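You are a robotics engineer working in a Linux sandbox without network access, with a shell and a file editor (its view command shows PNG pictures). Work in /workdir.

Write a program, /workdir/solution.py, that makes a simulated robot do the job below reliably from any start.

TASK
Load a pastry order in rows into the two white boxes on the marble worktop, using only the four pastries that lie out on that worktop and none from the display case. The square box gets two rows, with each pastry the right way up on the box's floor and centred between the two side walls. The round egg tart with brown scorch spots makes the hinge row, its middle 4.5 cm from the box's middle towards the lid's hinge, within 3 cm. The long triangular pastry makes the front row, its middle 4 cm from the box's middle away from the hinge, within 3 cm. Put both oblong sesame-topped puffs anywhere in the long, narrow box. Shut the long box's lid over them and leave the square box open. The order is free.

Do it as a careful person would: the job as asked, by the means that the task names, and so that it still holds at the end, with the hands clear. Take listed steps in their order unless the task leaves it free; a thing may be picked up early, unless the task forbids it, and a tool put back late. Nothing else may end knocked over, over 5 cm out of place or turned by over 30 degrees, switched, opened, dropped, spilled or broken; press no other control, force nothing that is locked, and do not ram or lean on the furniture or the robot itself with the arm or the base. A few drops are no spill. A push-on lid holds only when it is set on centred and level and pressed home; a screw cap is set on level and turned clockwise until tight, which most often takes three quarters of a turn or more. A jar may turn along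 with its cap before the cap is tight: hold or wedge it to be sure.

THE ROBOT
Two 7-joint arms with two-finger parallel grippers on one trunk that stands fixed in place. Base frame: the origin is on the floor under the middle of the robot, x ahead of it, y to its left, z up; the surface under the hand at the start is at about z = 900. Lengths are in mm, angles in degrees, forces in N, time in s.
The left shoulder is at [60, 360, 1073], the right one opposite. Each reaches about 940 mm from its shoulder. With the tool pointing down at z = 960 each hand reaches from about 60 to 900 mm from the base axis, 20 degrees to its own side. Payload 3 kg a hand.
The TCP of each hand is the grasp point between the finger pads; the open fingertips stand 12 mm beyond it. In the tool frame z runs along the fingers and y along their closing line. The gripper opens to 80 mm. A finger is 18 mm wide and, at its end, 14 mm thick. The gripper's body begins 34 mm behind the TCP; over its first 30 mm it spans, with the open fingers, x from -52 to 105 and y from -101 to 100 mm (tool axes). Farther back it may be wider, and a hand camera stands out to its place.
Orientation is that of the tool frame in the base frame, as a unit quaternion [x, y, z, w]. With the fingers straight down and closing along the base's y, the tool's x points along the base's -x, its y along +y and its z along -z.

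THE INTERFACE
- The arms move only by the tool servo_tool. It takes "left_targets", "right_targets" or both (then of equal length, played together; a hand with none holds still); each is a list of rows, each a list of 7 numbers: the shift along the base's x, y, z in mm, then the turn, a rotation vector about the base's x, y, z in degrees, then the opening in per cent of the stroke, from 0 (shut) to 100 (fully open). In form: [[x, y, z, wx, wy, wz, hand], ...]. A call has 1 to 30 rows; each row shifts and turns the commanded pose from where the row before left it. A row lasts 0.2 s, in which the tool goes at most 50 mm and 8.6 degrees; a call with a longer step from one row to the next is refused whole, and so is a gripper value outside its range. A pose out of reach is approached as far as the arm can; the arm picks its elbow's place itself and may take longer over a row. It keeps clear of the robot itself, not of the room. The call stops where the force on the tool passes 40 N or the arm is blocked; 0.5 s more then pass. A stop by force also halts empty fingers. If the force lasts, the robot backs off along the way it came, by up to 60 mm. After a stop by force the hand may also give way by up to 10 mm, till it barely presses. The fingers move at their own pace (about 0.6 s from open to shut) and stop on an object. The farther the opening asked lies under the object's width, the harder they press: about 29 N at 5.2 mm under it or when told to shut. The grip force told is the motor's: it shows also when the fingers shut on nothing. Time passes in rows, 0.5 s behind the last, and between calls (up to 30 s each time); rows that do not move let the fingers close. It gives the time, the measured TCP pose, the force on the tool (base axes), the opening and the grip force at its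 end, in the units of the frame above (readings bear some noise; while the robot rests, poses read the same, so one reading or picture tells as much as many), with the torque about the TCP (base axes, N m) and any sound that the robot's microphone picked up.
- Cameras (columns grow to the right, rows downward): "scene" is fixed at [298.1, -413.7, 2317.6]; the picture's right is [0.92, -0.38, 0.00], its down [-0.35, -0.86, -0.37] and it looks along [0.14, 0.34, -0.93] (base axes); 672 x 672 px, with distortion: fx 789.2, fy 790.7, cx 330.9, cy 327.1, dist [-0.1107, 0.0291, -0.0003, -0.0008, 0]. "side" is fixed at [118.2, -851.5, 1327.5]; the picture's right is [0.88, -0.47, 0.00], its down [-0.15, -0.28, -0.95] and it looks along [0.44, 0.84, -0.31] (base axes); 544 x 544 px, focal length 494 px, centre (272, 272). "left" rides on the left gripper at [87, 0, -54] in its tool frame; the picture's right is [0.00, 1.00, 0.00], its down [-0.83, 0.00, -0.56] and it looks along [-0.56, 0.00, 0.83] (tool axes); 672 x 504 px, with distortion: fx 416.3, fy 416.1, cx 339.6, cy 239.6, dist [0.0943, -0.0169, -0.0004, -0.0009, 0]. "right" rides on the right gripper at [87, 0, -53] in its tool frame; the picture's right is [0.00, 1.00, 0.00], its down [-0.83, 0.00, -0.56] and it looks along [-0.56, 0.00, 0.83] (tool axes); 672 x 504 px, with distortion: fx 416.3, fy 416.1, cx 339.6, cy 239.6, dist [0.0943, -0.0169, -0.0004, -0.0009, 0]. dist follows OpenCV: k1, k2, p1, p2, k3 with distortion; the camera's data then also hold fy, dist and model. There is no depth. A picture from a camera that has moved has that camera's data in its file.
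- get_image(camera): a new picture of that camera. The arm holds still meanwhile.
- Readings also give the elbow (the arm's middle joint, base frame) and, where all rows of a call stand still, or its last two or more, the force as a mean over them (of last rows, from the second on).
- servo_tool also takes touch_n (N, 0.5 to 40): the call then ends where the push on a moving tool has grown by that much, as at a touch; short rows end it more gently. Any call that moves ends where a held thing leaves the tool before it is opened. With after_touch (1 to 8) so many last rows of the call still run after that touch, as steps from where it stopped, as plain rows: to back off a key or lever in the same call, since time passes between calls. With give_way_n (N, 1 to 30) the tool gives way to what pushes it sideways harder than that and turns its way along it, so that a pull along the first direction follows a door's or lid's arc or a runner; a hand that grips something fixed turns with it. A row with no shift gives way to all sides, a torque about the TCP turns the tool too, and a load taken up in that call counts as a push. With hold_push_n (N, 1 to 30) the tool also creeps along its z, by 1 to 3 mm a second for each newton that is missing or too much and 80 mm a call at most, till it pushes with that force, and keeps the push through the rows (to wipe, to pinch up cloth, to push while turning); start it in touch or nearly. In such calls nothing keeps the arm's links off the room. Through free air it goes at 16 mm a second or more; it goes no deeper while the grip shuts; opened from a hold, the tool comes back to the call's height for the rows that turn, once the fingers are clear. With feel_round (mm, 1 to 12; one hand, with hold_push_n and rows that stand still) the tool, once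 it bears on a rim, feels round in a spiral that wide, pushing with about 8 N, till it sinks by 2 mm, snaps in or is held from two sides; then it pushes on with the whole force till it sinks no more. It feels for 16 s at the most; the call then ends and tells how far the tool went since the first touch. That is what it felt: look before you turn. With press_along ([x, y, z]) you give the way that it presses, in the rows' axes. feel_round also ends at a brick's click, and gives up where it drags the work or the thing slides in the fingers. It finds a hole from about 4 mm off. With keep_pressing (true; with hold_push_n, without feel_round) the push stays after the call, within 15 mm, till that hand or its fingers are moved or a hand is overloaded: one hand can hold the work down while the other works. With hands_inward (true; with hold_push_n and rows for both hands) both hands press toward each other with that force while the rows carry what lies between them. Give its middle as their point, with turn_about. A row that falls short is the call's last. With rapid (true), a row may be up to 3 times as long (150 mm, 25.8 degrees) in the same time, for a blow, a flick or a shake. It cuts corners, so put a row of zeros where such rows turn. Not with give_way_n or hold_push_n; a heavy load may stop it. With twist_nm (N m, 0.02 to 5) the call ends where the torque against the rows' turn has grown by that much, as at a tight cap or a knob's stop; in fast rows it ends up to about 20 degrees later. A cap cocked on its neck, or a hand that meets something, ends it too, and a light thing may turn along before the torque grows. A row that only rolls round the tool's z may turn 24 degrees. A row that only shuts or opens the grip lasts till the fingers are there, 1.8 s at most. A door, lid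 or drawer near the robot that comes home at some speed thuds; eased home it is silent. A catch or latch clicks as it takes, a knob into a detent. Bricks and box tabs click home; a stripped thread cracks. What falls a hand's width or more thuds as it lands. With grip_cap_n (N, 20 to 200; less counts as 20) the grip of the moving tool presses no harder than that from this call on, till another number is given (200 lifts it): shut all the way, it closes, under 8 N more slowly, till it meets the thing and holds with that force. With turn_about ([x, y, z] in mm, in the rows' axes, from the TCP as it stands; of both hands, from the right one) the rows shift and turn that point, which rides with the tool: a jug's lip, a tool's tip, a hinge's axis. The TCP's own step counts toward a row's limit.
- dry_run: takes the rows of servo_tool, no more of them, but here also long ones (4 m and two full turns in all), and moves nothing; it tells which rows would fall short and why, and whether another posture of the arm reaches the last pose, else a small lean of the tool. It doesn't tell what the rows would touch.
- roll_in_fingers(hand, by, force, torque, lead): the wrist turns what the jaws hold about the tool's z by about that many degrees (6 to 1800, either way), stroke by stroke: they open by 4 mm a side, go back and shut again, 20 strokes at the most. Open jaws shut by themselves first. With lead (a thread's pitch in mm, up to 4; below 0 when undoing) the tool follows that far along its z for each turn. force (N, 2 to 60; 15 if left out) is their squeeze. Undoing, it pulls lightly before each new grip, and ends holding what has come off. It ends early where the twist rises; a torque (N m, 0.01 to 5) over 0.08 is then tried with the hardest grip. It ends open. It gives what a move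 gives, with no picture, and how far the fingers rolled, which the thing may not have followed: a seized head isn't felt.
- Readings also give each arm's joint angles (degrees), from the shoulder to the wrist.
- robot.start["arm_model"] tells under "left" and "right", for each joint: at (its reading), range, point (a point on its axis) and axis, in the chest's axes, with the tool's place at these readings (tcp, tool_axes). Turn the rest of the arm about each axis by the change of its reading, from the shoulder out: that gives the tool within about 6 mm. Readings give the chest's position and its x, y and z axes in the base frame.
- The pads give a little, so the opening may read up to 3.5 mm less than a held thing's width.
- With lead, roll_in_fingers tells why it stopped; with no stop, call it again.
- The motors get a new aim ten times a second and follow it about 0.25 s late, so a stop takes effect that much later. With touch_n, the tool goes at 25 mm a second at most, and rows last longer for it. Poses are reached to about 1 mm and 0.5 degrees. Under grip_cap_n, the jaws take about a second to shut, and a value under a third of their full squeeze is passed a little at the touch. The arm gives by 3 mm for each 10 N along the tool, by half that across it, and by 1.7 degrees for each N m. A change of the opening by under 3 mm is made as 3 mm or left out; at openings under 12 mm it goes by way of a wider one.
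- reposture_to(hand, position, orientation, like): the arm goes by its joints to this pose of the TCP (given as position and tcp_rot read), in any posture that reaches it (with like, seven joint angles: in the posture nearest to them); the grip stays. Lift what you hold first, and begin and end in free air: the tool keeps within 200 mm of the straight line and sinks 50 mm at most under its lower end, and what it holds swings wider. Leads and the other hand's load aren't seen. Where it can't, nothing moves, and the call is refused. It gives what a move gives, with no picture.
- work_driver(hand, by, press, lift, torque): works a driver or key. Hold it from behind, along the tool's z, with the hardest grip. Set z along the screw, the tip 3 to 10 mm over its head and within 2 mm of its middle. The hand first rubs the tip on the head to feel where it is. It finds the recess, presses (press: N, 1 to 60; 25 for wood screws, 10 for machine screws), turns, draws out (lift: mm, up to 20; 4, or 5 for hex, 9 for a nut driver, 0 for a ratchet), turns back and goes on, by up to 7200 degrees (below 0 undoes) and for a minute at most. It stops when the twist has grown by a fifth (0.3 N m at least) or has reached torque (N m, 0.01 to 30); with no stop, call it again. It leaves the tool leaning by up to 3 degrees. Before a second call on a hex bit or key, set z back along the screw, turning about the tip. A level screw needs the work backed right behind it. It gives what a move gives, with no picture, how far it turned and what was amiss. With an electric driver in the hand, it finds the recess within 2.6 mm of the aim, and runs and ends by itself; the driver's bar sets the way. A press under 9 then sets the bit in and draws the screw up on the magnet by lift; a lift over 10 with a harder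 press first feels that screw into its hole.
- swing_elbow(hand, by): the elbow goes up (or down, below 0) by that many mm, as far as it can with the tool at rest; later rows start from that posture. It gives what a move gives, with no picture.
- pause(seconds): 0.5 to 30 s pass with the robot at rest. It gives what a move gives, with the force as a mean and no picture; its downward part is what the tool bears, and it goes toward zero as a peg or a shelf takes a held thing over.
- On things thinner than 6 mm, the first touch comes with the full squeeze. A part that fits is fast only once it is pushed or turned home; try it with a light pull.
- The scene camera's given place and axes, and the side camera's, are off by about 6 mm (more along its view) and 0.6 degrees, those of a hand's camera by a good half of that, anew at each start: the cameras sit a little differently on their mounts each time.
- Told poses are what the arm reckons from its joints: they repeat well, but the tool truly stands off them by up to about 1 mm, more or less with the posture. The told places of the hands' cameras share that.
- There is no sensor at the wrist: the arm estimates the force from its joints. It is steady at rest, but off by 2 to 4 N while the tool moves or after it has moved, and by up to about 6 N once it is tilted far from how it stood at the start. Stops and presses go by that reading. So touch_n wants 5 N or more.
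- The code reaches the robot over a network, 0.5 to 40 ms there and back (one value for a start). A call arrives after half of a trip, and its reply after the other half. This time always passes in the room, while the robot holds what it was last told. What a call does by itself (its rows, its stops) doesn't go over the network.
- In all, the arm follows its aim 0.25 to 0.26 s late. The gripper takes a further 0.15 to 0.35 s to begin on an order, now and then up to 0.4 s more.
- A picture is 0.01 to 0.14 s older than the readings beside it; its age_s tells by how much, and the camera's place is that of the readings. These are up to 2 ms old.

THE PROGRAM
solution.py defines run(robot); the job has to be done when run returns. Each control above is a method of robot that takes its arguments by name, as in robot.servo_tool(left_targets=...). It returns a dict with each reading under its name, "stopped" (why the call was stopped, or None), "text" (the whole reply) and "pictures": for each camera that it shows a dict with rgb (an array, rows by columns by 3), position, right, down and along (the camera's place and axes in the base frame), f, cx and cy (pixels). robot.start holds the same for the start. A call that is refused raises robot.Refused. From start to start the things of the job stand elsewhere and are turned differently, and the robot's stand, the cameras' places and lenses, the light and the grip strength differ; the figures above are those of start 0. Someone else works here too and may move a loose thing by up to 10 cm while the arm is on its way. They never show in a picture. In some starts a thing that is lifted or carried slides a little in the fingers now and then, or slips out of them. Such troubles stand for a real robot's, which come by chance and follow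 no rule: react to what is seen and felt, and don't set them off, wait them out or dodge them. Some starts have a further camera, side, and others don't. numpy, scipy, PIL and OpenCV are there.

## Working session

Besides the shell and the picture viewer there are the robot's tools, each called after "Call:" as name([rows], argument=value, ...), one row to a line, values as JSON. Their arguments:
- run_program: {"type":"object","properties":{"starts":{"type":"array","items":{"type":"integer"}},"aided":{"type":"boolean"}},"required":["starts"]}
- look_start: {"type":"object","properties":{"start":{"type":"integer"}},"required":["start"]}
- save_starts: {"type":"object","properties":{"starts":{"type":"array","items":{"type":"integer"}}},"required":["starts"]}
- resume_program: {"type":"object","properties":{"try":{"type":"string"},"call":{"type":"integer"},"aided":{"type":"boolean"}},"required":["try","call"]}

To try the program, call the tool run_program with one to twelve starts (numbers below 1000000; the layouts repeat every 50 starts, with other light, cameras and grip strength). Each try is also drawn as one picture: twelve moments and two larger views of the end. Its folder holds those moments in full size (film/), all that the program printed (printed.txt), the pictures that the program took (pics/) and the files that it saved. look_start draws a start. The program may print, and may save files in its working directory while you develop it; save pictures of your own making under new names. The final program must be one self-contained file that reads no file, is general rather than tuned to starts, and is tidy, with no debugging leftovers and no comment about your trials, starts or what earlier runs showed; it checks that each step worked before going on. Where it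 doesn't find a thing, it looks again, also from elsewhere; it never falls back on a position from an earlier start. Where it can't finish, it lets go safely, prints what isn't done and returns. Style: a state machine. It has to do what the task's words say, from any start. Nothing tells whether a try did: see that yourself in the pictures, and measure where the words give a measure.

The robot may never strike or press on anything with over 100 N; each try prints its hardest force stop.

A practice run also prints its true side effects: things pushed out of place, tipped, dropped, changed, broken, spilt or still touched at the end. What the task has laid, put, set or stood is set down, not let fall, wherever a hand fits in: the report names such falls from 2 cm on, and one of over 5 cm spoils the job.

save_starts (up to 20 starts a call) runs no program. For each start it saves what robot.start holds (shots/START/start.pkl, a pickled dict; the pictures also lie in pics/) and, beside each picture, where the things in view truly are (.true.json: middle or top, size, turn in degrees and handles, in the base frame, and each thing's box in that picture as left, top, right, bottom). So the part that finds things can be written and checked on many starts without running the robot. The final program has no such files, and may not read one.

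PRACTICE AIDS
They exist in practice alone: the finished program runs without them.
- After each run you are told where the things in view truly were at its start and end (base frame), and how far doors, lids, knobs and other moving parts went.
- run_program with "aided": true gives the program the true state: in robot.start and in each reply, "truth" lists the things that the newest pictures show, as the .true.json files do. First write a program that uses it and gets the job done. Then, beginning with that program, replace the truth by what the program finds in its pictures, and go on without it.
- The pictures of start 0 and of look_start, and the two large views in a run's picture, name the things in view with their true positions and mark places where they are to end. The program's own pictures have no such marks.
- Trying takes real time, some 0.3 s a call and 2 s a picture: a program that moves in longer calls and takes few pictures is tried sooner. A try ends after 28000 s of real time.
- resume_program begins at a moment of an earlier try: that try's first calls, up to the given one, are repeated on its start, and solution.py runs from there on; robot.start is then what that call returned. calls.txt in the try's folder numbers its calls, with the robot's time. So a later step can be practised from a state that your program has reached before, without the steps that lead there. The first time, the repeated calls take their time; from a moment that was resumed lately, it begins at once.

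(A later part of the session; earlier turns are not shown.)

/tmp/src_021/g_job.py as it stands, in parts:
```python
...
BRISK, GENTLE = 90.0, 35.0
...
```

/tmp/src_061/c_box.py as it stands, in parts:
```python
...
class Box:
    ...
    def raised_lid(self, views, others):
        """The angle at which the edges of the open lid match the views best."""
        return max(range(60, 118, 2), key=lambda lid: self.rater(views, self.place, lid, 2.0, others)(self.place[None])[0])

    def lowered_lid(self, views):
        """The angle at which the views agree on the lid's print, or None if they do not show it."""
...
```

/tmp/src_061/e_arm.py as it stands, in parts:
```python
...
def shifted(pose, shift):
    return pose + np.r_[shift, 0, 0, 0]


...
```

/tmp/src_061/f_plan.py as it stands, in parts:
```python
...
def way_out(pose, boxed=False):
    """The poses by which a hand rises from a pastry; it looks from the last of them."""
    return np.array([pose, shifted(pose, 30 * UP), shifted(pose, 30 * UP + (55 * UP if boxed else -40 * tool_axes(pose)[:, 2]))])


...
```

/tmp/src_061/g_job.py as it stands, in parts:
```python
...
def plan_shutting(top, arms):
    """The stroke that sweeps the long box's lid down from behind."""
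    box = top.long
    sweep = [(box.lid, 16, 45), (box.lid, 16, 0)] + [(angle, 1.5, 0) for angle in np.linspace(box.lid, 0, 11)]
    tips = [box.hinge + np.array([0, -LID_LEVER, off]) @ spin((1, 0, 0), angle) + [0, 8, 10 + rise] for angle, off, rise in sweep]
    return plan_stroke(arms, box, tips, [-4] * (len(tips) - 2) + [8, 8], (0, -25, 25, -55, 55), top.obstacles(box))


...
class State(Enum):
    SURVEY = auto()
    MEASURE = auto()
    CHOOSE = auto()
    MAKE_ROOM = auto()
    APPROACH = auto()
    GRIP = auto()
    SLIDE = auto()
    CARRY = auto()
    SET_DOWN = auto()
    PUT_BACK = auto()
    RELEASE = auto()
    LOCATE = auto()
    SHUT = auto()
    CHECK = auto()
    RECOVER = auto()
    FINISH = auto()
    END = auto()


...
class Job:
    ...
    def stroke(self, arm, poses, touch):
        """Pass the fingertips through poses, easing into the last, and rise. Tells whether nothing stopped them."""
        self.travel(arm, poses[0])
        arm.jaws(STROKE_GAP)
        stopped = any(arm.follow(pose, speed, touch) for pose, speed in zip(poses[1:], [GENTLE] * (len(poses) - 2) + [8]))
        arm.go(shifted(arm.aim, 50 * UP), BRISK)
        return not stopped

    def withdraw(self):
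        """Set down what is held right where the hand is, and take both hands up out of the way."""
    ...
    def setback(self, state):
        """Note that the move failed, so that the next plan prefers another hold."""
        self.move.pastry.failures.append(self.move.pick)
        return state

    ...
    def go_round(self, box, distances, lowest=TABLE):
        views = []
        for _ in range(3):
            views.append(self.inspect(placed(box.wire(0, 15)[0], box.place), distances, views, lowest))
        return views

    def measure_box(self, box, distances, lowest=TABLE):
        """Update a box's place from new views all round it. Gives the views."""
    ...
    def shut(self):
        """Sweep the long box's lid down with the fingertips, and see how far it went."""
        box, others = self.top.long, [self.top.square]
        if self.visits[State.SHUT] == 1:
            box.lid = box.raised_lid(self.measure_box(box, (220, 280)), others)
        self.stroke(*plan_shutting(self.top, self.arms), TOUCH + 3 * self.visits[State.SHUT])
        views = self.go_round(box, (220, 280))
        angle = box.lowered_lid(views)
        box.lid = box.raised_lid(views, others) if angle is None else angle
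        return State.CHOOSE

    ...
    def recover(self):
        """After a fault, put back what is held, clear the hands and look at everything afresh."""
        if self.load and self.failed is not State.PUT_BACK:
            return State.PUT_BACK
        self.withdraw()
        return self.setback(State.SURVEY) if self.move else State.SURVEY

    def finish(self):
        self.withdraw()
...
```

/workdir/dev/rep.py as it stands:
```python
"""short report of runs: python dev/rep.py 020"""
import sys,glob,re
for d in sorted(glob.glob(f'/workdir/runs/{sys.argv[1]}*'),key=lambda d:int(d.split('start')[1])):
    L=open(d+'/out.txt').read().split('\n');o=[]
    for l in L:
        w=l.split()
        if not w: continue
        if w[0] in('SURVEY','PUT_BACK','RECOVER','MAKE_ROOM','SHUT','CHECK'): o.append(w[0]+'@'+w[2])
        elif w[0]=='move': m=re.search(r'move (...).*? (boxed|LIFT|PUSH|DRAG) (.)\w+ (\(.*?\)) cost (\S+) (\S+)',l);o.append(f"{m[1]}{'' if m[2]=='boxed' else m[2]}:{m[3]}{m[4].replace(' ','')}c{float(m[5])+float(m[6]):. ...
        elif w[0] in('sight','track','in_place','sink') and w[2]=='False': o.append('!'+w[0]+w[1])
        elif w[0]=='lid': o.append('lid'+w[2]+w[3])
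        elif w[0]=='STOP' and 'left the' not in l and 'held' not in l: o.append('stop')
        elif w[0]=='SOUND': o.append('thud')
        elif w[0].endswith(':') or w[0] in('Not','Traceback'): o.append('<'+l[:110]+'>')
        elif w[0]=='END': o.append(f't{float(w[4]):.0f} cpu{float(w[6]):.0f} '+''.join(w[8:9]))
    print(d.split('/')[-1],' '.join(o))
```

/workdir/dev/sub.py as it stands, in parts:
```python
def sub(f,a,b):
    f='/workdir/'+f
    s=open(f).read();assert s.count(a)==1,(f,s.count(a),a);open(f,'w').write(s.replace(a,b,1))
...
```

```bash
cd /workdir && python3 - <<'P'
import sys;sys.path.insert(0,'dev')
from sub import sub
f='src/g_job.py'
sub(f,"        arm.go(shifted(arm.aim, 50 * UP), BRISK)\n        return not stopped","        arm.go(way_out(arm.aim)[1], BRISK)\n        return not stopped")
sub(f,"    SHUT = auto()\n","    SHUT = auto()\n    SEE_LID = auto()\n")
sub(f,'''        """Sweep the long box's lid down with the fingertips, and see how far it went."""
        box, others = self.top.long, [self.top.square]
        if self.visits[State.SHUT] == 1:
            box.lid = box.raised_lid(self.measure_box(box, (220, 280)), others)
        self.stroke(*plan_shutting(self.top, self.arms), TOUCH + 3 * self.visits[State.SHUT])
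        views = self.go_round(box, (220, 280))
        angle = box.lowered_lid(views)
        box.lid = box.raised_lid(views, others) if angle is None else angle
''','''        """Sweep the long box's lid down with the fingertips."""
        box = self.top.long
        if self.visits[State.SHUT] == 1:
            box.lid = box.raised_lid(self.measure_box(box, (220, 280)), self.top.others(box))
        self.stroke(*plan_shutting(self.top, self.arms), TOUCH + 3 * self.visits[State.SHUT])
        return State.SEE_LID

    def see_lid(self):
        """See from three sides how far down the long box's lid has gone."""
        box = self.top.long
        views = self.go_round(box, (220, 280))
        angle = box.lowered_lid(views)
        box.lid = box.raised_lid(views, self.top.others(box)) if angle is None else angle
''')
sub(f,'''        self.withdraw()
        return self.setback(State.SURVEY)''','''        self.withdraw()
        if self.failed in (State.SHUT, State.SEE_LID) and self.visits[State.SEE_LID] < 4:
            return State.SEE_LID
        return self.setback(State.SURVEY)''')
P
dev/mk ''
```

```text
undefined {'col', 'tocsr', 'trouble'} unused set() long []
built
```

Call:
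run_program(starts=[152,159,160,161,162,163,164,165,166,167,168,169], aided=true)

```text
start 152: the program ran to its end; ended at 726 s after 529 calls; force stops 0; side effects: none; picture: runs/068_start152/film.png
truly, at the start (base frame, mm): portuguese egg tart middle [644.0, 502.0, 915.0], turned 82.0 degrees; four-tart box top [664.0, 340.0, 901.0], turned -176.0 degrees; curry puff middle [479.0, 437.0, 918.0], turned -88.0 degrees; sesame pork puff middle [489.0, 169.0, 919.0], turned 143.0 degrees; long puff box top [707.0, 51.0, 901.0], turned 120.0 degrees; sesame pork puff middle [554.0, -131.0, 919.0], turned -52.0 degrees; long puff box lid middle [657.0, 22.0, 1008.0], turned to 98.0 degrees (shut 0.0, open 115.0); four-tart box lid middle [674.0, 209.0, 1038.0], turned to 115.0 degrees (shut 0.0, open 115.0); long puff box middle [707.0, 51.0, 926.0], turned 120.0 degrees; four-tart box middle [664.0, 340.0, 925.0], turned -176.0 degrees; tongs middle [636.0, -287.0, 915.0], turned 2.0 degrees
truly, at the end (base frame, mm): portuguese egg tart middle [665.0, 327.0, 919.0], turned 45.0 degrees; four-tart box top [661.0, 374.0, 901.0], turned -176.0 degrees; curry puff middle [658.0, 413.0, 922.0], turned 5.0 degrees; sesame pork puff middle [723.0, 19.0, 923.0], turned 30.0 degrees; sesame pork puff middle [687.0, 83.0, 923.0], turned 27.0 degrees; long puff box lid middle [711.0, 53.0, 952.0], turned to -0.0 degrees (shut 0.0, open 115.0)
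truly, parts that move: long puff box lid turns from 0 (shut) to 115 (open) degrees: 98 at the start, -0 to 98 on the way, -0 at the end; four-tart box lid turns from 0 (shut) to 115 (open) degrees: 115 at the start, 115 to 115 on the way, 115 at the end

start 159: the program ran to its end; ended at 720 s after 577 calls; force stops 0; side effects: none; picture: runs/068_start159/film.png
truly, at the start (base frame, mm): portuguese egg tart middle [589.0, 572.0, 915.0], turned 49.0 degrees; four-tart box top [664.0, 351.0, 901.0], turned 72.0 degrees; curry puff middle [457.0, 421.0, 918.0], turned -91.0 degrees; sesame pork puff middle [673.0, 93.0, 919.0], turned -138.0 degrees; long puff box top [698.0, -77.0, 901.0], turned 6.0 degrees; sesame pork puff middle [492.0, -208.0, 919.0], turned 130.0 degrees; long puff box lid middle [692.0, -20.0, 1008.0], turned to 98.0 degrees (shut 0.0, open 115.0); four-tart box lid middle [539.0, 391.0, 1038.0], turned to 115.0 degrees (shut 0.0, open 115.0); four-tart box middle [664.0, 351.0, 925.0], turned 72.0 degrees; long puff box middle [698.0, -77.0, 926.0], turned 6.0 degrees; tongs middle [600.0, -312.0, 915.0], turned -1.0 degrees
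truly, at the end (base frame, mm): portuguese egg tart middle [620.0, 366.0, 919.0], turned -14.0 degrees; four-tart box top [664.0, 351.0, 901.0], turned 72.0 degrees; curry puff middle [701.0, 338.0, 922.0], turned -107.0 degrees; sesame pork puff middle [735.0, -71.0, 923.0], turned -84.0 degrees; sesame pork puff middle [661.0, -82.0, 923.0], turned 95.0 degrees; long puff box lid middle [699.0, -82.0, 952.0], turned to -0.0 degrees (shut 0.0, open 115.0)
truly, parts that move: long puff box lid turns from 0 (shut) to 115 (open) degrees: 98 at the start, -0 to 98 on the way, -0 at the end; four-tart box lid turns from 0 (shut) to 115 (open) degrees: 115 at the start, 115 to 115 on the way, 115 at the end

start 160: the program ran to its end; ended at 686 s after 533 calls; force stops 0; side effects: none; picture: runs/068_start160/film.png
truly, at the start (base frame, mm): portuguese egg tart middle [593.0, 569.0, 915.0], turned 107.0 degrees; four-tart box top [506.0, 330.0, 901.0], turned -2.0 degrees; curry puff middle [486.0, 546.0, 918.0], turned -84.0 degrees; sesame pork puff middle [552.0, -114.0, 919.0], turned 145.0 degrees; long puff box top [572.0, 109.0, 901.0], turned 114.0 degrees; sesame pork puff middle [402.0, -4.0, 919.0], turned 152.0 degrees; long puff box lid middle [519.0, 86.0, 1008.0], turned to 98.0 degrees (shut 0.0, open 115.0); four-tart box lid middle [512.0, 461.0, 1038.0], turned to 115.0 degrees (shut 0.0, open 115.0); four-tart box middle [506.0, 330.0, 925.0], turned -2.0 degrees; long puff box middle [572.0, 109.0, 926.0], turned 114.0 degrees; tongs middle [584.0, -270.0, 915.0], turned 6.0 degrees
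truly, at the end (base frame, mm): portuguese egg tart middle [510.0, 369.0, 919.0], turned -70.0 degrees; four-tart box top [506.0, 330.0, 901.0], turned -2.0 degrees; curry puff middle [510.0, 293.0, 922.0], turned 3.0 degrees; sesame pork puff middle [557.0, 143.0, 923.0], turned -155.0 degrees; sesame pork puff middle [584.0, 75.0, 923.0], turned 22.0 degrees; long puff box lid middle [577.0, 111.0, 952.0], turned to -0.0 degrees (shut 0.0, open 115.0); four-tart box lid middle [512.0, 461.0, 1038.0], turned to 115.0 degrees (shut 0.0, open 115.0)
truly, parts that move: long puff box lid turns from 0 (shut) to 115 (open) degrees: 98 at the start, -0 to 98 on the way, -0 at the end; four-tart box lid turns from 0 (shut) to 115 (open) degrees: 115 at the start, 115 to 115 on the way, 115 at the end

start 161: the program ran to its end; ended at 635 s after 508 calls; force stops 0; side effects: none; picture: runs/068_start161/film.png
truly, at the start (base frame, mm): portuguese egg tart middle [657.0, 243.0, 915.0], turned 12.0 degrees; four-tart box top [568.0, 18.0, 901.0], turned -97.0 degrees; curry puff middle [465.0, 323.0, 918.0], turned -97.0 degrees; sesame pork puff middle [410.0, -244.0, 919.0], turned 119.0 degrees; long puff box top [559.0, -384.0, 901.0], turned -97.0 degrees; sesame pork puff middle [352.0, -399.0, 919.0], turned 176.0 degrees; long puff box lid middle [616.0, -391.0, 1008.0], turned to 98.0 degrees (shut 0.0, open 115.0); long puff box middle [559.0, -384.0, 926.0], turned -97.0 degrees; four-tart box lid middle [698.0, 2.0, 1038.0], turned to 115.0 degrees (shut 0.0, open 115.0); tongs middle [487.0, -603.0, 915.0], turned -7.0 degrees; four-tart box middle [568.0, 18.0, 925.0], turned -97.0 degrees
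truly, at the end (base frame, mm): portuguese egg tart middle [613.0, 13.0, 919.0], turned 59.0 degrees; four-tart box top [568.0, 18.0, 901.0], turned -97.0 degrees; curry puff middle [531.0, 20.0, 922.0], turned -95.0 degrees; sesame pork puff middle [568.0, -350.0, 926.0], turned 174.0 degrees; sesame pork puff middle [555.0, -424.0, 923.0], turned -13.0 degrees; long puff box lid middle [557.0, -384.0, 952.0], turned to -0.0 degrees (shut 0.0, open 115.0)
truly, parts that move: long puff box lid turns from 0 (shut) to 115 (open) degrees: 98 at the start, -0 to 98 on the way, -0 at the end; four-tart box lid turns from 0 (shut) to 115 (open) degrees: 115 at the start, 115 to 115 on the way, 115 at the end

start 162: the program ran to its end; ended at 623 s after 487 calls; force stops 0; side effects: none; picture: runs/068_start162/film.png
truly, at the start (base frame, mm): portuguese egg tart middle [711.0, 519.0, 915.0], turned 149.0 degrees; four-tart box top [600.0, 154.0, 901.0], turned 92.0 degrees; curry puff middle [517.0, 401.0, 918.0], turned -91.0 degrees; sesame pork puff middle [492.0, -27.0, 919.0], turned -76.0 degrees; long puff box top [638.0, -216.0, 901.0], turned 34.0 degrees; sesame pork puff middle [463.0, -183.0, 919.0], turned -6.0 degrees; long puff box lid middle [606.0, -168.0, 1008.0], turned to 98.0 degrees (shut 0.0, open 115.0); four-tart box lid middle [469.0, 149.0, 1038.0], turned to 115.0 degrees (shut 0.0, open 115.0); long puff box middle [638.0, -216.0, 926.0], turned 34.0 degrees; tongs middle [597.0, -373.0, 915.0], turned -1.0 degrees; four-tart box middle [600.0, 154.0, 925.0], turned 92.0 degrees
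truly, at the end (base frame, mm): portuguese egg tart middle [557.0, 152.0, 919.0], turned -77.0 degrees; four-tart box top [600.0, 154.0, 901.0], turned 92.0 degrees; curry puff middle [639.0, 154.0, 922.0], turned -88.0 degrees; sesame pork puff middle [671.0, -193.0, 923.0], turned -56.0 degrees; long puff box top [638.0, -215.0, 901.0], turned 34.0 degrees; sesame pork puff middle [609.0, -238.0, 923.0], turned 121.0 degrees; long puff box lid middle [642.0, -220.0, 952.0], turned to -0.0 degrees (shut 0.0, open 115.0)
truly, parts that move: long puff box lid turns from 0 (shut) to 115 (open) degrees: 98 at the start, -0 to 98 on the way, -0 at the end; four-tart box lid turns from 0 (shut) to 115 (open) degrees: 115 at the start, 115 to 115 on the way, 115 at the end

start 163: the program ran to its end; ended at 663 s after 514 calls; force stops 0; side effects: none; picture: runs/068_start163/film.png
truly, at the start (base frame, mm): portuguese egg tart middle [597.0, 542.0, 915.0], turned 179.0 degrees; four-tart box top [594.0, 278.0, 901.0], turned -165.0 degrees; curry puff middle [417.0, 493.0, 918.0], turned -88.0 degrees; sesame pork puff middle [455.0, 71.0, 919.0], turned 97.0 degrees; long puff box top [699.0, -17.0, 901.0], turned -51.0 degrees; sesame pork puff middle [450.0, -50.0, 919.0], turned 107.0 degrees; long puff box lid middle [744.0, 19.0, 1008.0], turned to 98.0 degrees (shut 0.0, open 115.0); four-tart box lid middle [627.0, 151.0, 1038.0], turned to 115.0 degrees (shut 0.0, open 115.0); long puff box middle [699.0, -17.0, 926.0], turned -51.0 degrees; four-tart box middle [594.0, 278.0, 925.0], turned -165.0 degrees; tongs middle [614.0, -262.0, 915.0], turned 2.0 degrees; tea bag sachet middle [681.0, 710.0, 910.0], turned -88.0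 degrees
truly, at the end (base frame, mm): portuguese egg tart middle [604.0, 235.0, 919.0], turned 93.0 degrees; four-tart box top [594.0, 278.0, 901.0], turned -165.0 degrees; curry puff middle [585.0, 317.0, 922.0], turned 15.0 degrees; sesame pork puff middle [675.0, 13.0, 923.0], turned 39.0 degrees; sesame pork puff middle [720.0, -47.0, 923.0], turned 37.0 degrees; long puff box lid middle [695.0, -20.0, 952.0], turned to -0.0 degrees (shut 0.0, open 115.0)
truly, parts that move: long puff box lid turns from 0 (shut) to 115 (open) degrees: 98 at the start, -0 to 98 on the way, -0 at the end; four-tart box lid turns from 0 (shut) to 115 (open) degrees: 115 at the start, 115 to 115 on the way, 115 at the end

start 164: the program ran to its end; ended at 652 s after 507 calls; force stops 0; side effects: none; picture: runs/068_start164/film.png
truly, at the start (base frame, mm): portuguese egg tart middle [763.0, 402.0, 915.0], turned 177.0 degrees; four-tart box top [699.0, 138.0, 901.0], turned -6.0 degrees; curry puff middle [546.0, 481.0, 918.0], turned -93.0 degrees; sesame pork puff middle [491.0, -207.0, 919.0], turned 180.0 degrees; sesame pork puff middle [548.0, -334.0, 919.0], turned -72.0 degrees; long puff box lid middle [685.0, -158.0, 1008.0], turned to 98.0 degrees (shut 0.0, open 115.0); four-tart box lid middle [712.0, 268.0, 1038.0], turned to 115.0 degrees (shut 0.0, open 115.0); long puff box middle [724.0, -200.0, 926.0], turned 43.0 degrees; four-tart box middle [699.0, 138.0, 925.0], turned -6.0 degrees; tongs middle [617.0, -454.0, 915.0], turned -3.0 degrees
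truly, at the end (base frame, mm): portuguese egg tart middle [705.0, 180.0, 919.0], turned -5.0 degrees; four-tart box top [699.0, 138.0, 901.0], turned -6.0 degrees; curry puff middle [700.0, 100.0, 922.0], turned -2.0 degrees; sesame pork puff middle [751.0, -172.0, 923.0], turned -47.0 degrees; sesame pork puff middle [696.0, -222.0, 923.0], turned -48.0 degrees; long puff box lid middle [728.0, -203.0, 952.0], turned to -0.0 degrees (shut 0.0, open 115.0)
truly, parts that move: long puff box lid turns from 0 (shut) to 115 (open) degrees: 98 at the start, -0 to 98 on the way, -0 at the end; four-tart box lid turns from 0 (shut) to 115 (open) degrees: 115 at the start, 115 to 115 on the way, 115 at the end

start 165: the program ran to its end; ended at 863 s after 645 calls; force stops 0; side effects: none; picture: runs/068_start165/film.png
truly, at the start (base frame, mm): portuguese egg tart middle [649.0, 440.0, 915.0], turned 10.0 degrees; four-tart box top [608.0, 283.0, 901.0], turned -12.0 degrees; curry puff middle [432.0, 372.0, 918.0], turned -94.0 degrees; sesame pork puff middle [543.0, -154.0, 919.0], turned 155.0 degrees; long puff box top [638.0, -6.0, 901.0], turned 96.0 degrees; sesame pork puff middle [412.0, -177.0, 919.0], turned 138.0 degrees; long puff box lid middle [581.0, -13.0, 1008.0], turned to 98.0 degrees (shut 0.0, open 115.0); four-tart box lid middle [636.0, 411.0, 1038.0], turned to 115.0 degrees (shut 0.0, open 115.0); long puff box middle [638.0, -6.0, 926.0], turned 96.0 degrees; tongs middle [544.0, -307.0, 915.0], turned -4.0 degrees; four-tart box middle [608.0, 283.0, 925.0], turned -12.0 degrees
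truly, at the end (base frame, mm): portuguese egg tart middle [609.0, 296.0, 919.0], turned 106.0 degrees; four-tart box top [600.0, 250.0, 901.0], turned -12.0 degrees; curry puff middle [595.0, 209.0, 922.0], turned 169.0 degrees; sesame pork puff middle [631.0, 31.0, 923.0], turned 7.0 degrees; sesame pork puff middle [639.0, -41.0, 923.0], turned 5.0 degrees; long puff box lid middle [642.0, -5.0, 952.0], turned to -0.0 degrees (shut 0.0, open 115.0)
truly, parts that move: long puff box lid turns from 0 (shut) to 115 (open) degrees: 98 at the start, -0 to 98 on the way, -0 at the end; four-tart box lid turns from 0 (shut) to 115 (open) degrees: 115 at the start, 115 to 115 on the way, 115 at the end

start 166: the program ran to its end; ended at 783 s after 615 calls; force stops 0; side effects: none; picture: runs/068_start166/film.png
truly, at the start (base frame, mm): portuguese egg tart middle [596.0, 535.0, 915.0], turned 14.0 degrees; four-tart box top [599.0, 343.0, 901.0], turned -79.0 degrees; curry puff middle [446.0, 595.0, 918.0], turned -89.0 degrees; sesame pork puff middle [518.0, -43.0, 919.0], turned 100.0 degrees; long puff box top [638.0, 101.0, 901.0], turned 96.0 degrees; sesame pork puff middle [489.0, 120.0, 919.0], turned -1.0 degrees; long puff box lid middle [581.0, 96.0, 1008.0], turned to 98.0 degrees (shut 0.0, open 115.0); long puff box middle [638.0, 101.0, 926.0], turned 96.0 degrees; tongs middle [603.0, -250.0, 915.0], turned 1.0 degrees; four-tart box lid middle [727.0, 369.0, 1038.0], turned to 115.0 degrees (shut 0.0, open 115.0); four-tart box middle [599.0, 343.0, 925.0], turned -79.0 degrees
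truly, at the end (base frame, mm): portuguese egg tart middle [644.0, 352.0, 919.0], turned 90.0 degrees; four-tart box top [599.0, 343.0, 901.0], turned -79.0 degrees; curry puff middle [564.0, 329.0, 922.0], turned -75.0 degrees; sesame pork puff middle [632.0, 136.0, 926.0], turned 5.0 degrees; long puff box top [638.0, 101.0, 901.0], turned 96.0 degrees; sesame pork puff middle [642.0, 67.0, 923.0], turned -179.0 degrees; long puff box lid middle [643.0, 102.0, 952.0], turned to -0.0 degrees (shut 0.0, open 115.0)
truly, parts that move: long puff box lid turns from 0 (shut) to 115 (open) degrees: 98 at the start, -0 to 98 on the way, -0 at the end; four-tart box lid turns from 0 (shut) to 115 (open) degrees: 115 at the start, 115 to 115 on the way, 115 at the end

start 167: the program ran to its end; ended at 590 s after 464 calls; force stops 0; side effects: none; picture: runs/068_start167/film.png
truly, at the start (base frame, mm): portuguese egg tart middle [535.0, 397.0, 915.0], turned -133.0 degrees; four-tart box top [649.0, 194.0, 901.0], turned 91.0 degrees; curry puff middle [355.0, 534.0, 918.0], turned -83.0 degrees; sesame pork puff middle [506.0, -107.0, 919.0], turned -114.0 degrees; long puff box top [742.0, -157.0, 901.0], turned -83.0 degrees; sesame pork puff middle [452.0, -394.0, 919.0], turned -64.0 degrees; long puff box lid middle [799.0, -150.0, 1008.0], turned to 98.0 degrees (shut 0.0, open 115.0); four-tart box lid middle [519.0, 191.0, 1038.0], turned to 115.0 degrees (shut 0.0, open 115.0); long puff box middle [742.0, -157.0, 926.0], turned -83.0 degrees; four-tart box middle [649.0, 194.0, 925.0], turned 91.0 degrees; tongs middle [724.0, -386.0, 915.0], turned 7.0 degrees
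truly, at the end (base frame, mm): portuguese egg tart middle [604.0, 194.0, 919.0], turned 154.0 degrees; four-tart box top [649.0, 194.0, 901.0], turned 91.0 degrees; curry puff middle [686.0, 193.0, 922.0], turned -89.0 degrees; sesame pork puff middle [748.0, -194.0, 923.0], turned -173.0 degrees; sesame pork puff middle [740.0, -121.0, 923.0], turned -175.0 degrees; long puff box lid middle [737.0, -158.0, 952.0], turned to -0.0 degrees (shut 0.0, open 115.0)
truly, parts that move: long puff box lid turns from 0 (shut) to 115 (open) degrees: 98 at the start, -0 to 98 on the way, -0 at the end; four-tart box lid turns from 0 (shut) to 115 (open) degrees: 115 at the start, 115 to 115 on the way, 115 at the end

start 168: the program ran to its end; ended at 739 s after 584 calls; force stops 0; side effects: none; picture: runs/068_start168/film.png
truly, at the start (base frame, mm): portuguese egg tart middle [261.0, 760.0, 915.0], turned -178.0 degrees; four-tart box top [352.0, 527.0, 901.0], turned 38.0 degrees; curry puff middle [128.0, 757.0, 918.0], turned -51.0 degrees; sesame pork puff middle [348.0, 307.0, 919.0], turned 76.0 degrees; long puff box top [565.0, 333.0, 901.0], turned -169.0 degrees; sesame pork puff middle [601.0, 145.0, 919.0], turned 119.0 degrees; long puff box lid middle [575.0, 277.0, 1008.0], turned to 98.0 degrees (shut 0.0, open 115.0); four-tart box lid middle [272.0, 631.0, 1038.0], turned to 115.0 degrees (shut 0.0, open 115.0); four-tart box middle [352.0, 527.0, 925.0], turned 38.0 degrees; tongs middle [715.0, 91.0, 915.0], turned 39.0 degrees; long puff box middle [565.0, 333.0, 926.0], turned -169.0 degrees
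truly, at the end (base frame, mm): portuguese egg tart middle [329.0, 558.0, 919.0], turned 4.0 degrees; four-tart box top [352.0, 527.0, 901.0], turned 38.0 degrees; curry puff middle [379.0, 501.0, 922.0], turned 41.0 degrees; sesame pork puff middle [603.0, 340.0, 923.0], turned -78.0 degrees; sesame pork puff middle [529.0, 324.0, 923.0], turned 99.0 degrees; long puff box lid middle [563.0, 338.0, 952.0], turned to -0.0 degrees (shut 0.0, open 115.0); four-tart box lid middle [272.0, 631.0, 1038.0], turned to 115.0 degrees (shut 0.0, open 115.0)
truly, parts that move: long puff box lid turns from 0 (shut) to 115 (open) degrees: 98 at the start, -0 to 98 on the way, -0 at the end; four-tart box lid turns from 0 (shut) to 115 (open) degrees: 115 at the start, 115 to 115 on the way, 115 at the end

start 169: the program ran to its end; ended at 663 s after 515 calls; force stops 0; side effects: none; picture: runs/068_start169/film.png
truly, at the start (base frame, mm): portuguese egg tart middle [267.0, 730.0, 915.0], turned 33.0 degrees; four-tart box top [465.0, 539.0, 901.0], turned 42.0 degrees; curry puff middle [121.0, 732.0, 918.0], turned -49.0 degrees; sesame pork puff middle [574.0, 290.0, 919.0], turned -47.0 degrees; long puff box top [673.0, 328.0, 901.0], turned -43.0 degrees; sesame pork puff middle [484.0, 219.0, 919.0], turned 46.0 degrees; long puff box lid middle [712.0, 369.0, 1008.0], turned to 98.0 degrees (shut 0.0, open 115.0); four-tart box lid middle [376.0, 636.0, 1038.0], turned to 115.0 degrees (shut 0.0, open 115.0); four-tart box middle [465.0, 539.0, 925.0], turned 42.0 degrees; long puff box middle [673.0, 328.0, 926.0], turned -43.0 degrees
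truly, at the end (base frame, mm): portuguese egg tart middle [434.0, 573.0, 919.0], turned -164.0 degrees; four-tart box top [465.0, 539.0, 901.0], turned 42.0 degrees; curry puff middle [494.0, 515.0, 922.0], turned 50.0 degrees; sesame pork puff middle [699.0, 302.0, 923.0], turned 45.0 degrees; sesame pork puff middle [646.0, 349.0, 923.0], turned 42.0 degrees; long puff box lid middle [669.0, 323.0, 952.0], turned to -0.0 degrees (shut 0.0, open 115.0); four-tart box lid middle [376.0, 635.0, 1038.0], turned to 115.0 degrees (shut 0.0, open 115.0)
truly, parts that move: long puff box lid turns from 0 (shut) to 115 (open) degrees: 98 at the start, -0 to 98 on the way, -0 at the end; four-tart box lid turns from 0 (shut) to 115 (open) degrees: 115 at the start, 115 to 115 on the way, 115 at the end
```

```bash
cd /workdir; python dev/rep.py 068; for s in 161 166; do echo == $s; grep -n -E "^(SET_DOWN|RELEASE|LOCATE|SHUT|SEE_LID)|sight.*ses.* z 92[2-9]|  lid|in_place" runs/068_start$s/out.txt | cut -c1-130 | head -24; done
```

```text
068_start152 SURVEY@0 ses:l(-13,0)c8 ses:l(-13,0)c8 tri:l(0,0)c6 triPUSH:l(-9,0)c6 egg:l(-13,0)c5 MAKE_ROOM@335 ses:l(-18,0)c8 SHUT@434 thud lid0[-0.0] CHECK@500 t726 cpu126 290
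068_start159 SURVEY@0 ses:r(-13,0)c8 sesLIFT:r(0,0)c0 ses:r(-13,0)c8 SHUT@309 thud lid1[-0.0] triDRAG:l(0,0)c3 tri:l(0,0)c6 triPUSH:l(-9,0)c6 egg:l(-18,0)c8 CHECK@560 t720 cpu117 294
068_start160 SURVEY@0 ses:l(-13,0)c8 ses:r(-13,0)c8 SHUT@248 thud lid1[-0.0] triDRAG:l(-25,0)c8 tri:l(0,0)c6 triPUSH:l(0,0)c1 egg:l(25,0)c12 CHECK@515 t686 cpu111 282
068_start161 SURVEY@0 ses:r(-13,0)c8 PUT_BACK@142 ses:r(-13,0)c8 ses:r(-13,-5)c16 SHUT@297 thud lid2[-0.0] tri:l(0,0)c6 triPUSH:l(0,0)c0 egg:l(-5,0)c2 CHECK@489 t635 cpu94 283
068_start162 SURVEY@0 ses:r(-13,0)c8 ses:r(-13,0)c8 SHUT@255 lid1[-0.0] tri:l(-9,0)c8 triPUSH:l(-13,0)c13 egg:l(-18,0)c7 CHECK@469 t623 cpu86 281
068_start163 SURVEY@0 ses:r(-13,0)c8 ses:r(-13,0)c8 ses:r(-18,0)c9 SHUT@248 thud lid1[-0.0] triDRAG:l(0,0)c3 tri:l(0,0)c6 triPUSH:l(0,0)c0 egg:l(-5,0)c2 CHECK@494 t663 cpu111 283
068_start164 SURVEY@0 ses:r(-13,0)c8 ses:r(-13,0)c8 SHUT@266 thud lid1[-0.0] tri:l(0,0)c6 triPUSH:l(0,0)c1 egg:l(-18,0)c7 CHECK@489 t652 cpu90 290
068_start165 SURVEY@0 ses:l(-13,0)c8 sesDRAG:l(0,0)c4 ses:l(-18,0)c8 SHUT@330 thud lid1[-0.0] tri:l(-5,5)c10 triPUSH:l(0,0)c1 MAKE_ROOM@474 eggLIFT:l(42,0)c10 egg:l(-5,0)c2 CHECK@628 t863 cpu191 280
068_start166 SURVEY@0 ses:l(-13,0)c8 sesLIFT:r(-5,0)c2 ses:l(-13,0)c8 PUT_BACK@302 ses:l(-18,0)c9 SHUT@396 thud lid0[-0.0] tri:l(0,0)c6 triPUSH:l(0,0)c0 egg:l(-5,0)c2 CHECK@596 t784 cpu135 286
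068_start167 SURVEY@0 ses:r(-13,0)c8 ses:r(-13,0)c8 SHUT@243 thud lid1[-0.0] tri:l(-5,0)c7 triPUSH:l(-13,0)c12 egg:l(-18,0)c7 CHECK@446 t590 cpu81 286
068_start168 SURVEY@0 ses:l(-13,0)c13 sesDRAG:r(0,0)c3 ses:l(-13,-5)c13 SHUT@312 thud lid1[-0.0] tri:l(8,0)c8 triPUSH:l(-13,0)c3 tri:l(0,0)c6 triPUSH:l(0,0)c2 egg:l(25,0)c13 CHECK@568 t739 cpu126 285
068_start169 SURVEY@0 ses:l(-13,0)c8 sesDRAG:l(0,0)c3 ses:l(-18,0)c8 SHUT@266 thud lid0[-0.0] tri:l(0,0)c6 triPUSH:l(0,0)c1 egg:l(-18,0)c7 CHECK@499 t663 cpu105 292
== 161
29:RELEASE call 146 t=228
30:LOCATE call 148 t=231
32:  sight #153 ses True 0.92 [ 451.8 -284.2   42.5] err [ 5.8 -5.2 -1.5] z 922 tilt 99 ONEDGE
58:SET_DOWN call 202 t=293
60:  in_place #203 True 0.45 [ 0.2  0.2 -0.2] err [ 1.6 -0.5 -0.2] z 901 tilt 0
66:RELEASE call 208 t=300
69:LOCATE call 212 t=305
72:  in_place #223 True 0.51 [-0.6  0.6  0.3] err [0.9 0.1 0.1] z 901 tilt 0
73:  sight #223 ses True 0.92 [ 555.1 -424.5  348.4] err [ 2.1 -0.5  0.4] z 923 tilt 0 
78:  sight #231 ses True 0.76 [ 450.9 -278.4   44. ] err [4.9 0.6 0. ] z 922 tilt 99 ONEDGE
80:  sight #233 ses True 0.96 [ 450.8 -277.9   44.2] err [4.8 1.1 0.2] z 922 tilt 99 ONEDGE
82:  sight #235 ses True 1.25 [ 451.1 -278.1   43.2] err [ 5.1  0.9 -0.8] z 922 tilt 99 ONEDGE
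101:SET_DOWN call 276 t=373
103:  in_place #277 True 0.41 [ 0.3 -0.5 -0.3] err [ 1.2 -0.4 -0.2] z 901 tilt 0
109:RELEASE call 282 t=379
112:LOCATE call 286 t=384
115:  in_place #297 True 0.47 [ 2.8 -0.9 -1. ] err [ 1.  -1.3 -0.2] z 901 tilt 0
116:  sight #297 ses True 0.56 [ 568.9 -349.4  352.8] err [ 0.9  0.6 -1.2] z 926 tilt 99 ONEDGE
118:SHUT call 297 t=397
139:SEE_LID call 328 t=437
144:  lid #347 2 [-0.0] err [ 1.  -0.7 -0.2] z 901 tilt 0
167:SET_DOWN call 396 t=512
169:  in_place #397 True 0.49 [-0.9  1.   0.2] err [0.5 1.  0.2] z 901 tilt 0
175:RELEASE call 402 t=520
== 166
42:SET_DOWN call 159 t=246
44:  in_place #160 True 0.49 [-0.6  0.8  0.2] err [-0.7  0.7 -0.2] z 901 tilt 0
50:RELEASE call 165 t=254
53:LOCATE call 169 t=258
56:  in_place #178 True 0.42 [ 0.7 -0.1 -0.2] err [ 0.   0.7 -0.4] z 901 tilt 0
57:  sight #178 ses True 0.81 [641.2  68.3 180.9] err [-0.8  1.3 -0.1] z 923 tilt 0 
79:SET_DOWN call 232 t=356
86:RELEASE call 238 t=362
89:LOCATE call 242 t=366
116:RELEASE call 306 t=436
117:LOCATE call 308 t=439
151:SET_DOWN call 377 t=513
153:  in_place #378 True 0.60 [-0.4 -0.4  0. ] err [-0.4  0.3 -0.4] z 901 tilt 0
159:RELEASE call 383 t=520
162:LOCATE call 387 t=525
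165:  in_place #396 True 0.43 [-0.5 -0.2  0.2] err [-0.9 -0.9 -0.2] z 901 tilt 0
166:  sight #396 ses True 0.90 [632.2 137.7 186. ] err [1.2 1.7 1. ] z 927 tilt 162 UPTURNED
168:SHUT call 396 t=537
189:SEE_LID call 429 t=582
193:  lid #447 0 [-0.0] err [-1.   0.1 -0.4] z 901 tilt 0
217:SET_DOWN call 492 t=650
219:  in_place #493 True 0.46 [-1.6  0.9  0.5] err [-0.1  0.1  1.1] z 901 tilt 0
225:RELEASE call 498 t=658
228:LOCATE call 502 t=663
```

```bash
cd /workdir && dev/lg 068_start161 105 155; echo; dev/lg 068_start166 262 316; echo; dev/lg 068_start168 385 500 x | cut -c1-150
```

```text
 sight #105 ses True 0.99 [ 409.8 -243.2 119.6] err [-0.2 0.8 0.6] z 919 tilt 0
 >106 r [410, -243, 950, 120, -13, 0] off 0.5 0.4 el 1 F [ 0.3 -0.4 2.4] gap 52.0 sq 0.0
 sight #107 ses True 1.06 [ 409.7 -242.8 119.4] err [-0.3 1.2 0.4] z 919 tilt 0
 >108 r [410, -243, 950, 119, -13, 0] off 0.6 0.3 el 1 F [ 0.2 -0.5 2.2] gap 52.0 sq 0.0
GRIP call 108 t=193
 >109 r [410, -243, 920, 119, -13, 0] off 0.8 0.3 el 2 F [0. 0.1 2.3] gap 52.0 sq 0.0
 >112 r [410, -243, 947, 119, -13, 0] off 0.8 0.2 el 1 F [-0.1 -0.5 0.5] gap 47.0 sq 0.0
 sink #126 True 920.4 42.9 1.8 peak 5.0
 pinch 1.98 gap 42.9
CARRY call 131 t=214
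 >132 r [410, -243, 936, 119, -13, 0] off 0.5 0.4 el 2 F [ 0.1 -0.5 -0.8] gap 42.7 sq 2.2
 track #133 True 0.96 z 934 tilt 0 err [0.6 0.7 0.1] z 935 tilt 0
 >134 r [414, -251, 989, 119, -13, 0] off 0.2 0.2 el 4 F [-0.5 -0.2 -0.1] gap 42.7 sq 1.4
 track #135 True 0.93 z 988 tilt 0 err [ 0.2 1.2 -0.2] z 988 tilt 0
 ~137 r [460, -306, 997, 79, -13, 0] n 1 top 997 off 0.6 0.3 3s gap 41.9 sq 0.2
 pinch 0.12 gap 41.9
PUT_BACK call 142 t=224
 pinch 0.06 gap 41.9
RELEASE call 146 t=228
LOCATE call 148 t=231
 ~150 r [437, -332, 1022, 90, -15, 0] n 1 top 1022 off 0.5 0.2 2s gap 52.0 sq 0.1
 sight #153 ses True 0.92 [ 451.8 -284.2 42.5] err [ 5.8 -5.2 -1.5] z 922 tilt 99 ONEDGE
CHOOSE call 153 t=236
 move sesame puff boxed right (-13, 0) cost 0.5 7.8 [ 349.4 -398.6 -3.2] -> [ 555.9 -421.5 353. ] cpu 9
APPROACH call 153 t=236

 sight #264 ses True 1.03 [470.9 -47.9 98.9] err [-0.1 2.1 -0.1] z 919 tilt 0
 >265 l [471, -48, 950, -81, -13, 0] off 0.9 0.1 el 4 F [-0.6 -0.5 0.8] gap 51.7 sq 0.1
 sight #266 ses True 1.12 [471. -47.9 98.7] err [-0. 2.1 -0.3] z 919 tilt 0
 >267 l [471, -48, 950, -81, -13, 0] off 0.7 0.1 el 4 F [-0.4 -0.6 0.6] gap 51.7 sq 0.0
GRIP call 267 t=399
 >268 l [471, -48, 920, -81, -13, 0] off 0.5 0.1 el 6 F [-1.6 -0.7 0.1] gap 51.7 sq 0.1
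 >271 l [471, -48, 947, -81, -13, 0] off 0.8 0.2 el 4 F [-0.5 0.8 -0.2] gap 46.7 sq 0.0
 sink #285 True 920.2 42.6 2.4 peak 8.5
 pinch 2.12 gap 42.6
CARRY call 290 t=420
 >291 l [471, -48, 936, -81, -13, 0] off 0.4 0.2 el 5 F [-1. 1.5 0.2] gap 42.6 sq 1.9
 track #292 True 0.93 z 935 tilt 0 err [-0.6 1.7 -0.2] z 935 tilt 0
 >293 l [470, -39, 989, -81, -13, 0] off 0.9 0.2 el 3 F [ 0.1 -0.4 -0.7] gap 42.6 sq 2.0
 track #294 True 0.87 z 988 tilt 0 err [ 0.1 2.6 -0.2] z 988 tilt 0
 STOP stopped (left hand): the held thing left the tool; the commanded pose is now the measured
 ~297 l [480, -108, 989, -81, -13, 0] n 1 top 989 off 0.8 0.2 4s gap 41.8 sq 0.1
 pinch 0.04 gap 41.8
PUT_BACK call 302 t=432
 pinch 0.10 gap 41.8
RELEASE call 306 t=436
LOCATE call 308 t=439
 ~312 l [475, -99, 1032, -90, 25, 0] n 3 top 1032 off 0.6 0.1 6s gap 51.7 sq 0.1
 sight #315 ses True 0.93 [ 444.9 -152.7 142.7] err [-2.1 0.3 1.7] z 918 tilt 170 UPTURNED
CHOOSE call 315 t=448
 move sesame puff boxed left (-18, 0) cost 0.2 8.4 [ 444.9 -152.7 142.7] -> [634.4 138.5 185.6] cpu 5
APPROACH call 315 t=448

 sight #385 tri True 0.43 [ 77.2 831.4 308.3] err [ 0.2 -0.6 -1.7] z 918 tilt 0
 sight #387 tri True 0.37 [ 77.1 831.5 309.8] err [ 0.1 -0.5 -0.2] z 918 tilt 0
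SLIDE call 388 t=530
RELEASE call 391 t=535
LOCATE call 393 t=537
 sight #400 tri True 0.86 [ 58.5 796.1 308.7] err [-0.5 -0.9 -0.3] z 918 tilt 0
CHOOSE call 400 t=544
 move triangular pastry boxed left (0, 0) cost 0.3 5.3 [ 58.5 796.1 308.7] -> [364.1 511.8 217.9] cpu 1
APPROACH call 400 t=544
 sight #404 tri True 0.87 [ 58.6 796.9 308.7] err [-0.4 -0.1 -0.3] z 918 tilt 0
 sight #406 tri True 0.89 [ 58.8 797.1 308.9] err [-0.2 0.1 -0.1] z 918 tilt 0
GRIP call 407 t=552
 pinch 2.88 gap 66.7
CARRY call 431 t=573
 track #433 True 0.95 z 935 tilt 0 err [-1.8 -1.2 -1.1] z 935 tilt 0
 track #435 True 0.92 z 989 tilt 0 err [-1.9 -1.4 -1. ] z 989 tilt 0
 track #439 True 0.93 z 1000 tilt 0 err [-2.4 -1.4 -0.9] z 1000 tilt 0
 track #443 True 0.91 z 1010 tilt 1 err [-1.9 -1.5 -1. ] z 1010 tilt 1
 track #446 True 0.89 z 1009 tilt 1 err [-1.1 -2.9 -1.5] z 1010 tilt 1
 track #449 True 0.82 z 1010 tilt 0 err [ 0.7 -3.9 -1.6] z 1011 tilt 0
 track #452 True 0.82 z 1010 tilt 0 err [ 1. -3.9 -1.7] z 1011 tilt 1
 track #455 True 0.82 z 1010 tilt 0 err [ 1.4 -3.3 -1.2] z 1010 tilt 0
SET_DOWN call 457 t=602
 track #458 True 0.85 z 1011 tilt 0 err [ 2.1 -2.6 -1.4] z 1011 tilt 1
 in_place #458 True 0.37 [ 1. -0.6 -0. ] err [ 0.1 0.8 -0.1] z 901 tilt 0
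 track #461 True 0.81 z 956 tilt 1 err [ 2.2 -2.8 -1.6] z 956 tilt 0
RELEASE call 463 t=609
LOCATE call 467 t=614
 in_place #472 True 0.26 [ 0.4 0.3 -0.4] err [ 0.5 1.1 -0.5] z 901 tilt 0
 sight #472 tri True 0.73 [365.4 511.5 38.6] err [ 0.4 -0.5 -0.4] z 922 tilt 0
CHOOSE call 472 t=619
 move triangular pastry PUSH left (0, 0) cost 1.9 0.0 [365.4 511.5 38.6] -> [378.1 494.8 37.5] cpu 0
APPROACH call 472 t=619
 sight #478 tri True 0.42 [365.5 511. 38.6] err [ 0.5 -1. -0.4] z 922 tilt 0
 sight #480 tri True 0.18 [365.6 511.2 37.7] err [ 0.6 -0.8 -1.3] z 922 tilt 0
SLIDE call 481 t=629
RELEASE call 484 t=633
LOCATE call 486 t=635
 in_place #492 True 0.55 [ 0.3 -1.3 0.1] err [ 0.9 -0.2 -0.4] z 901 tilt 0
 sight #492 tri True 0.74 [380.6 500.2 40.6] err [ 1.6 -0.8 -0.4] z 922 tilt 0
CHOOSE call 492 t=642
 move egg tart boxed left (25, 0) cost 1.8 11.1 [261.4 758.1 -6.4] -> [328.4 558.5 127.6] cpu 2
APPROACH call 492 t=642
```

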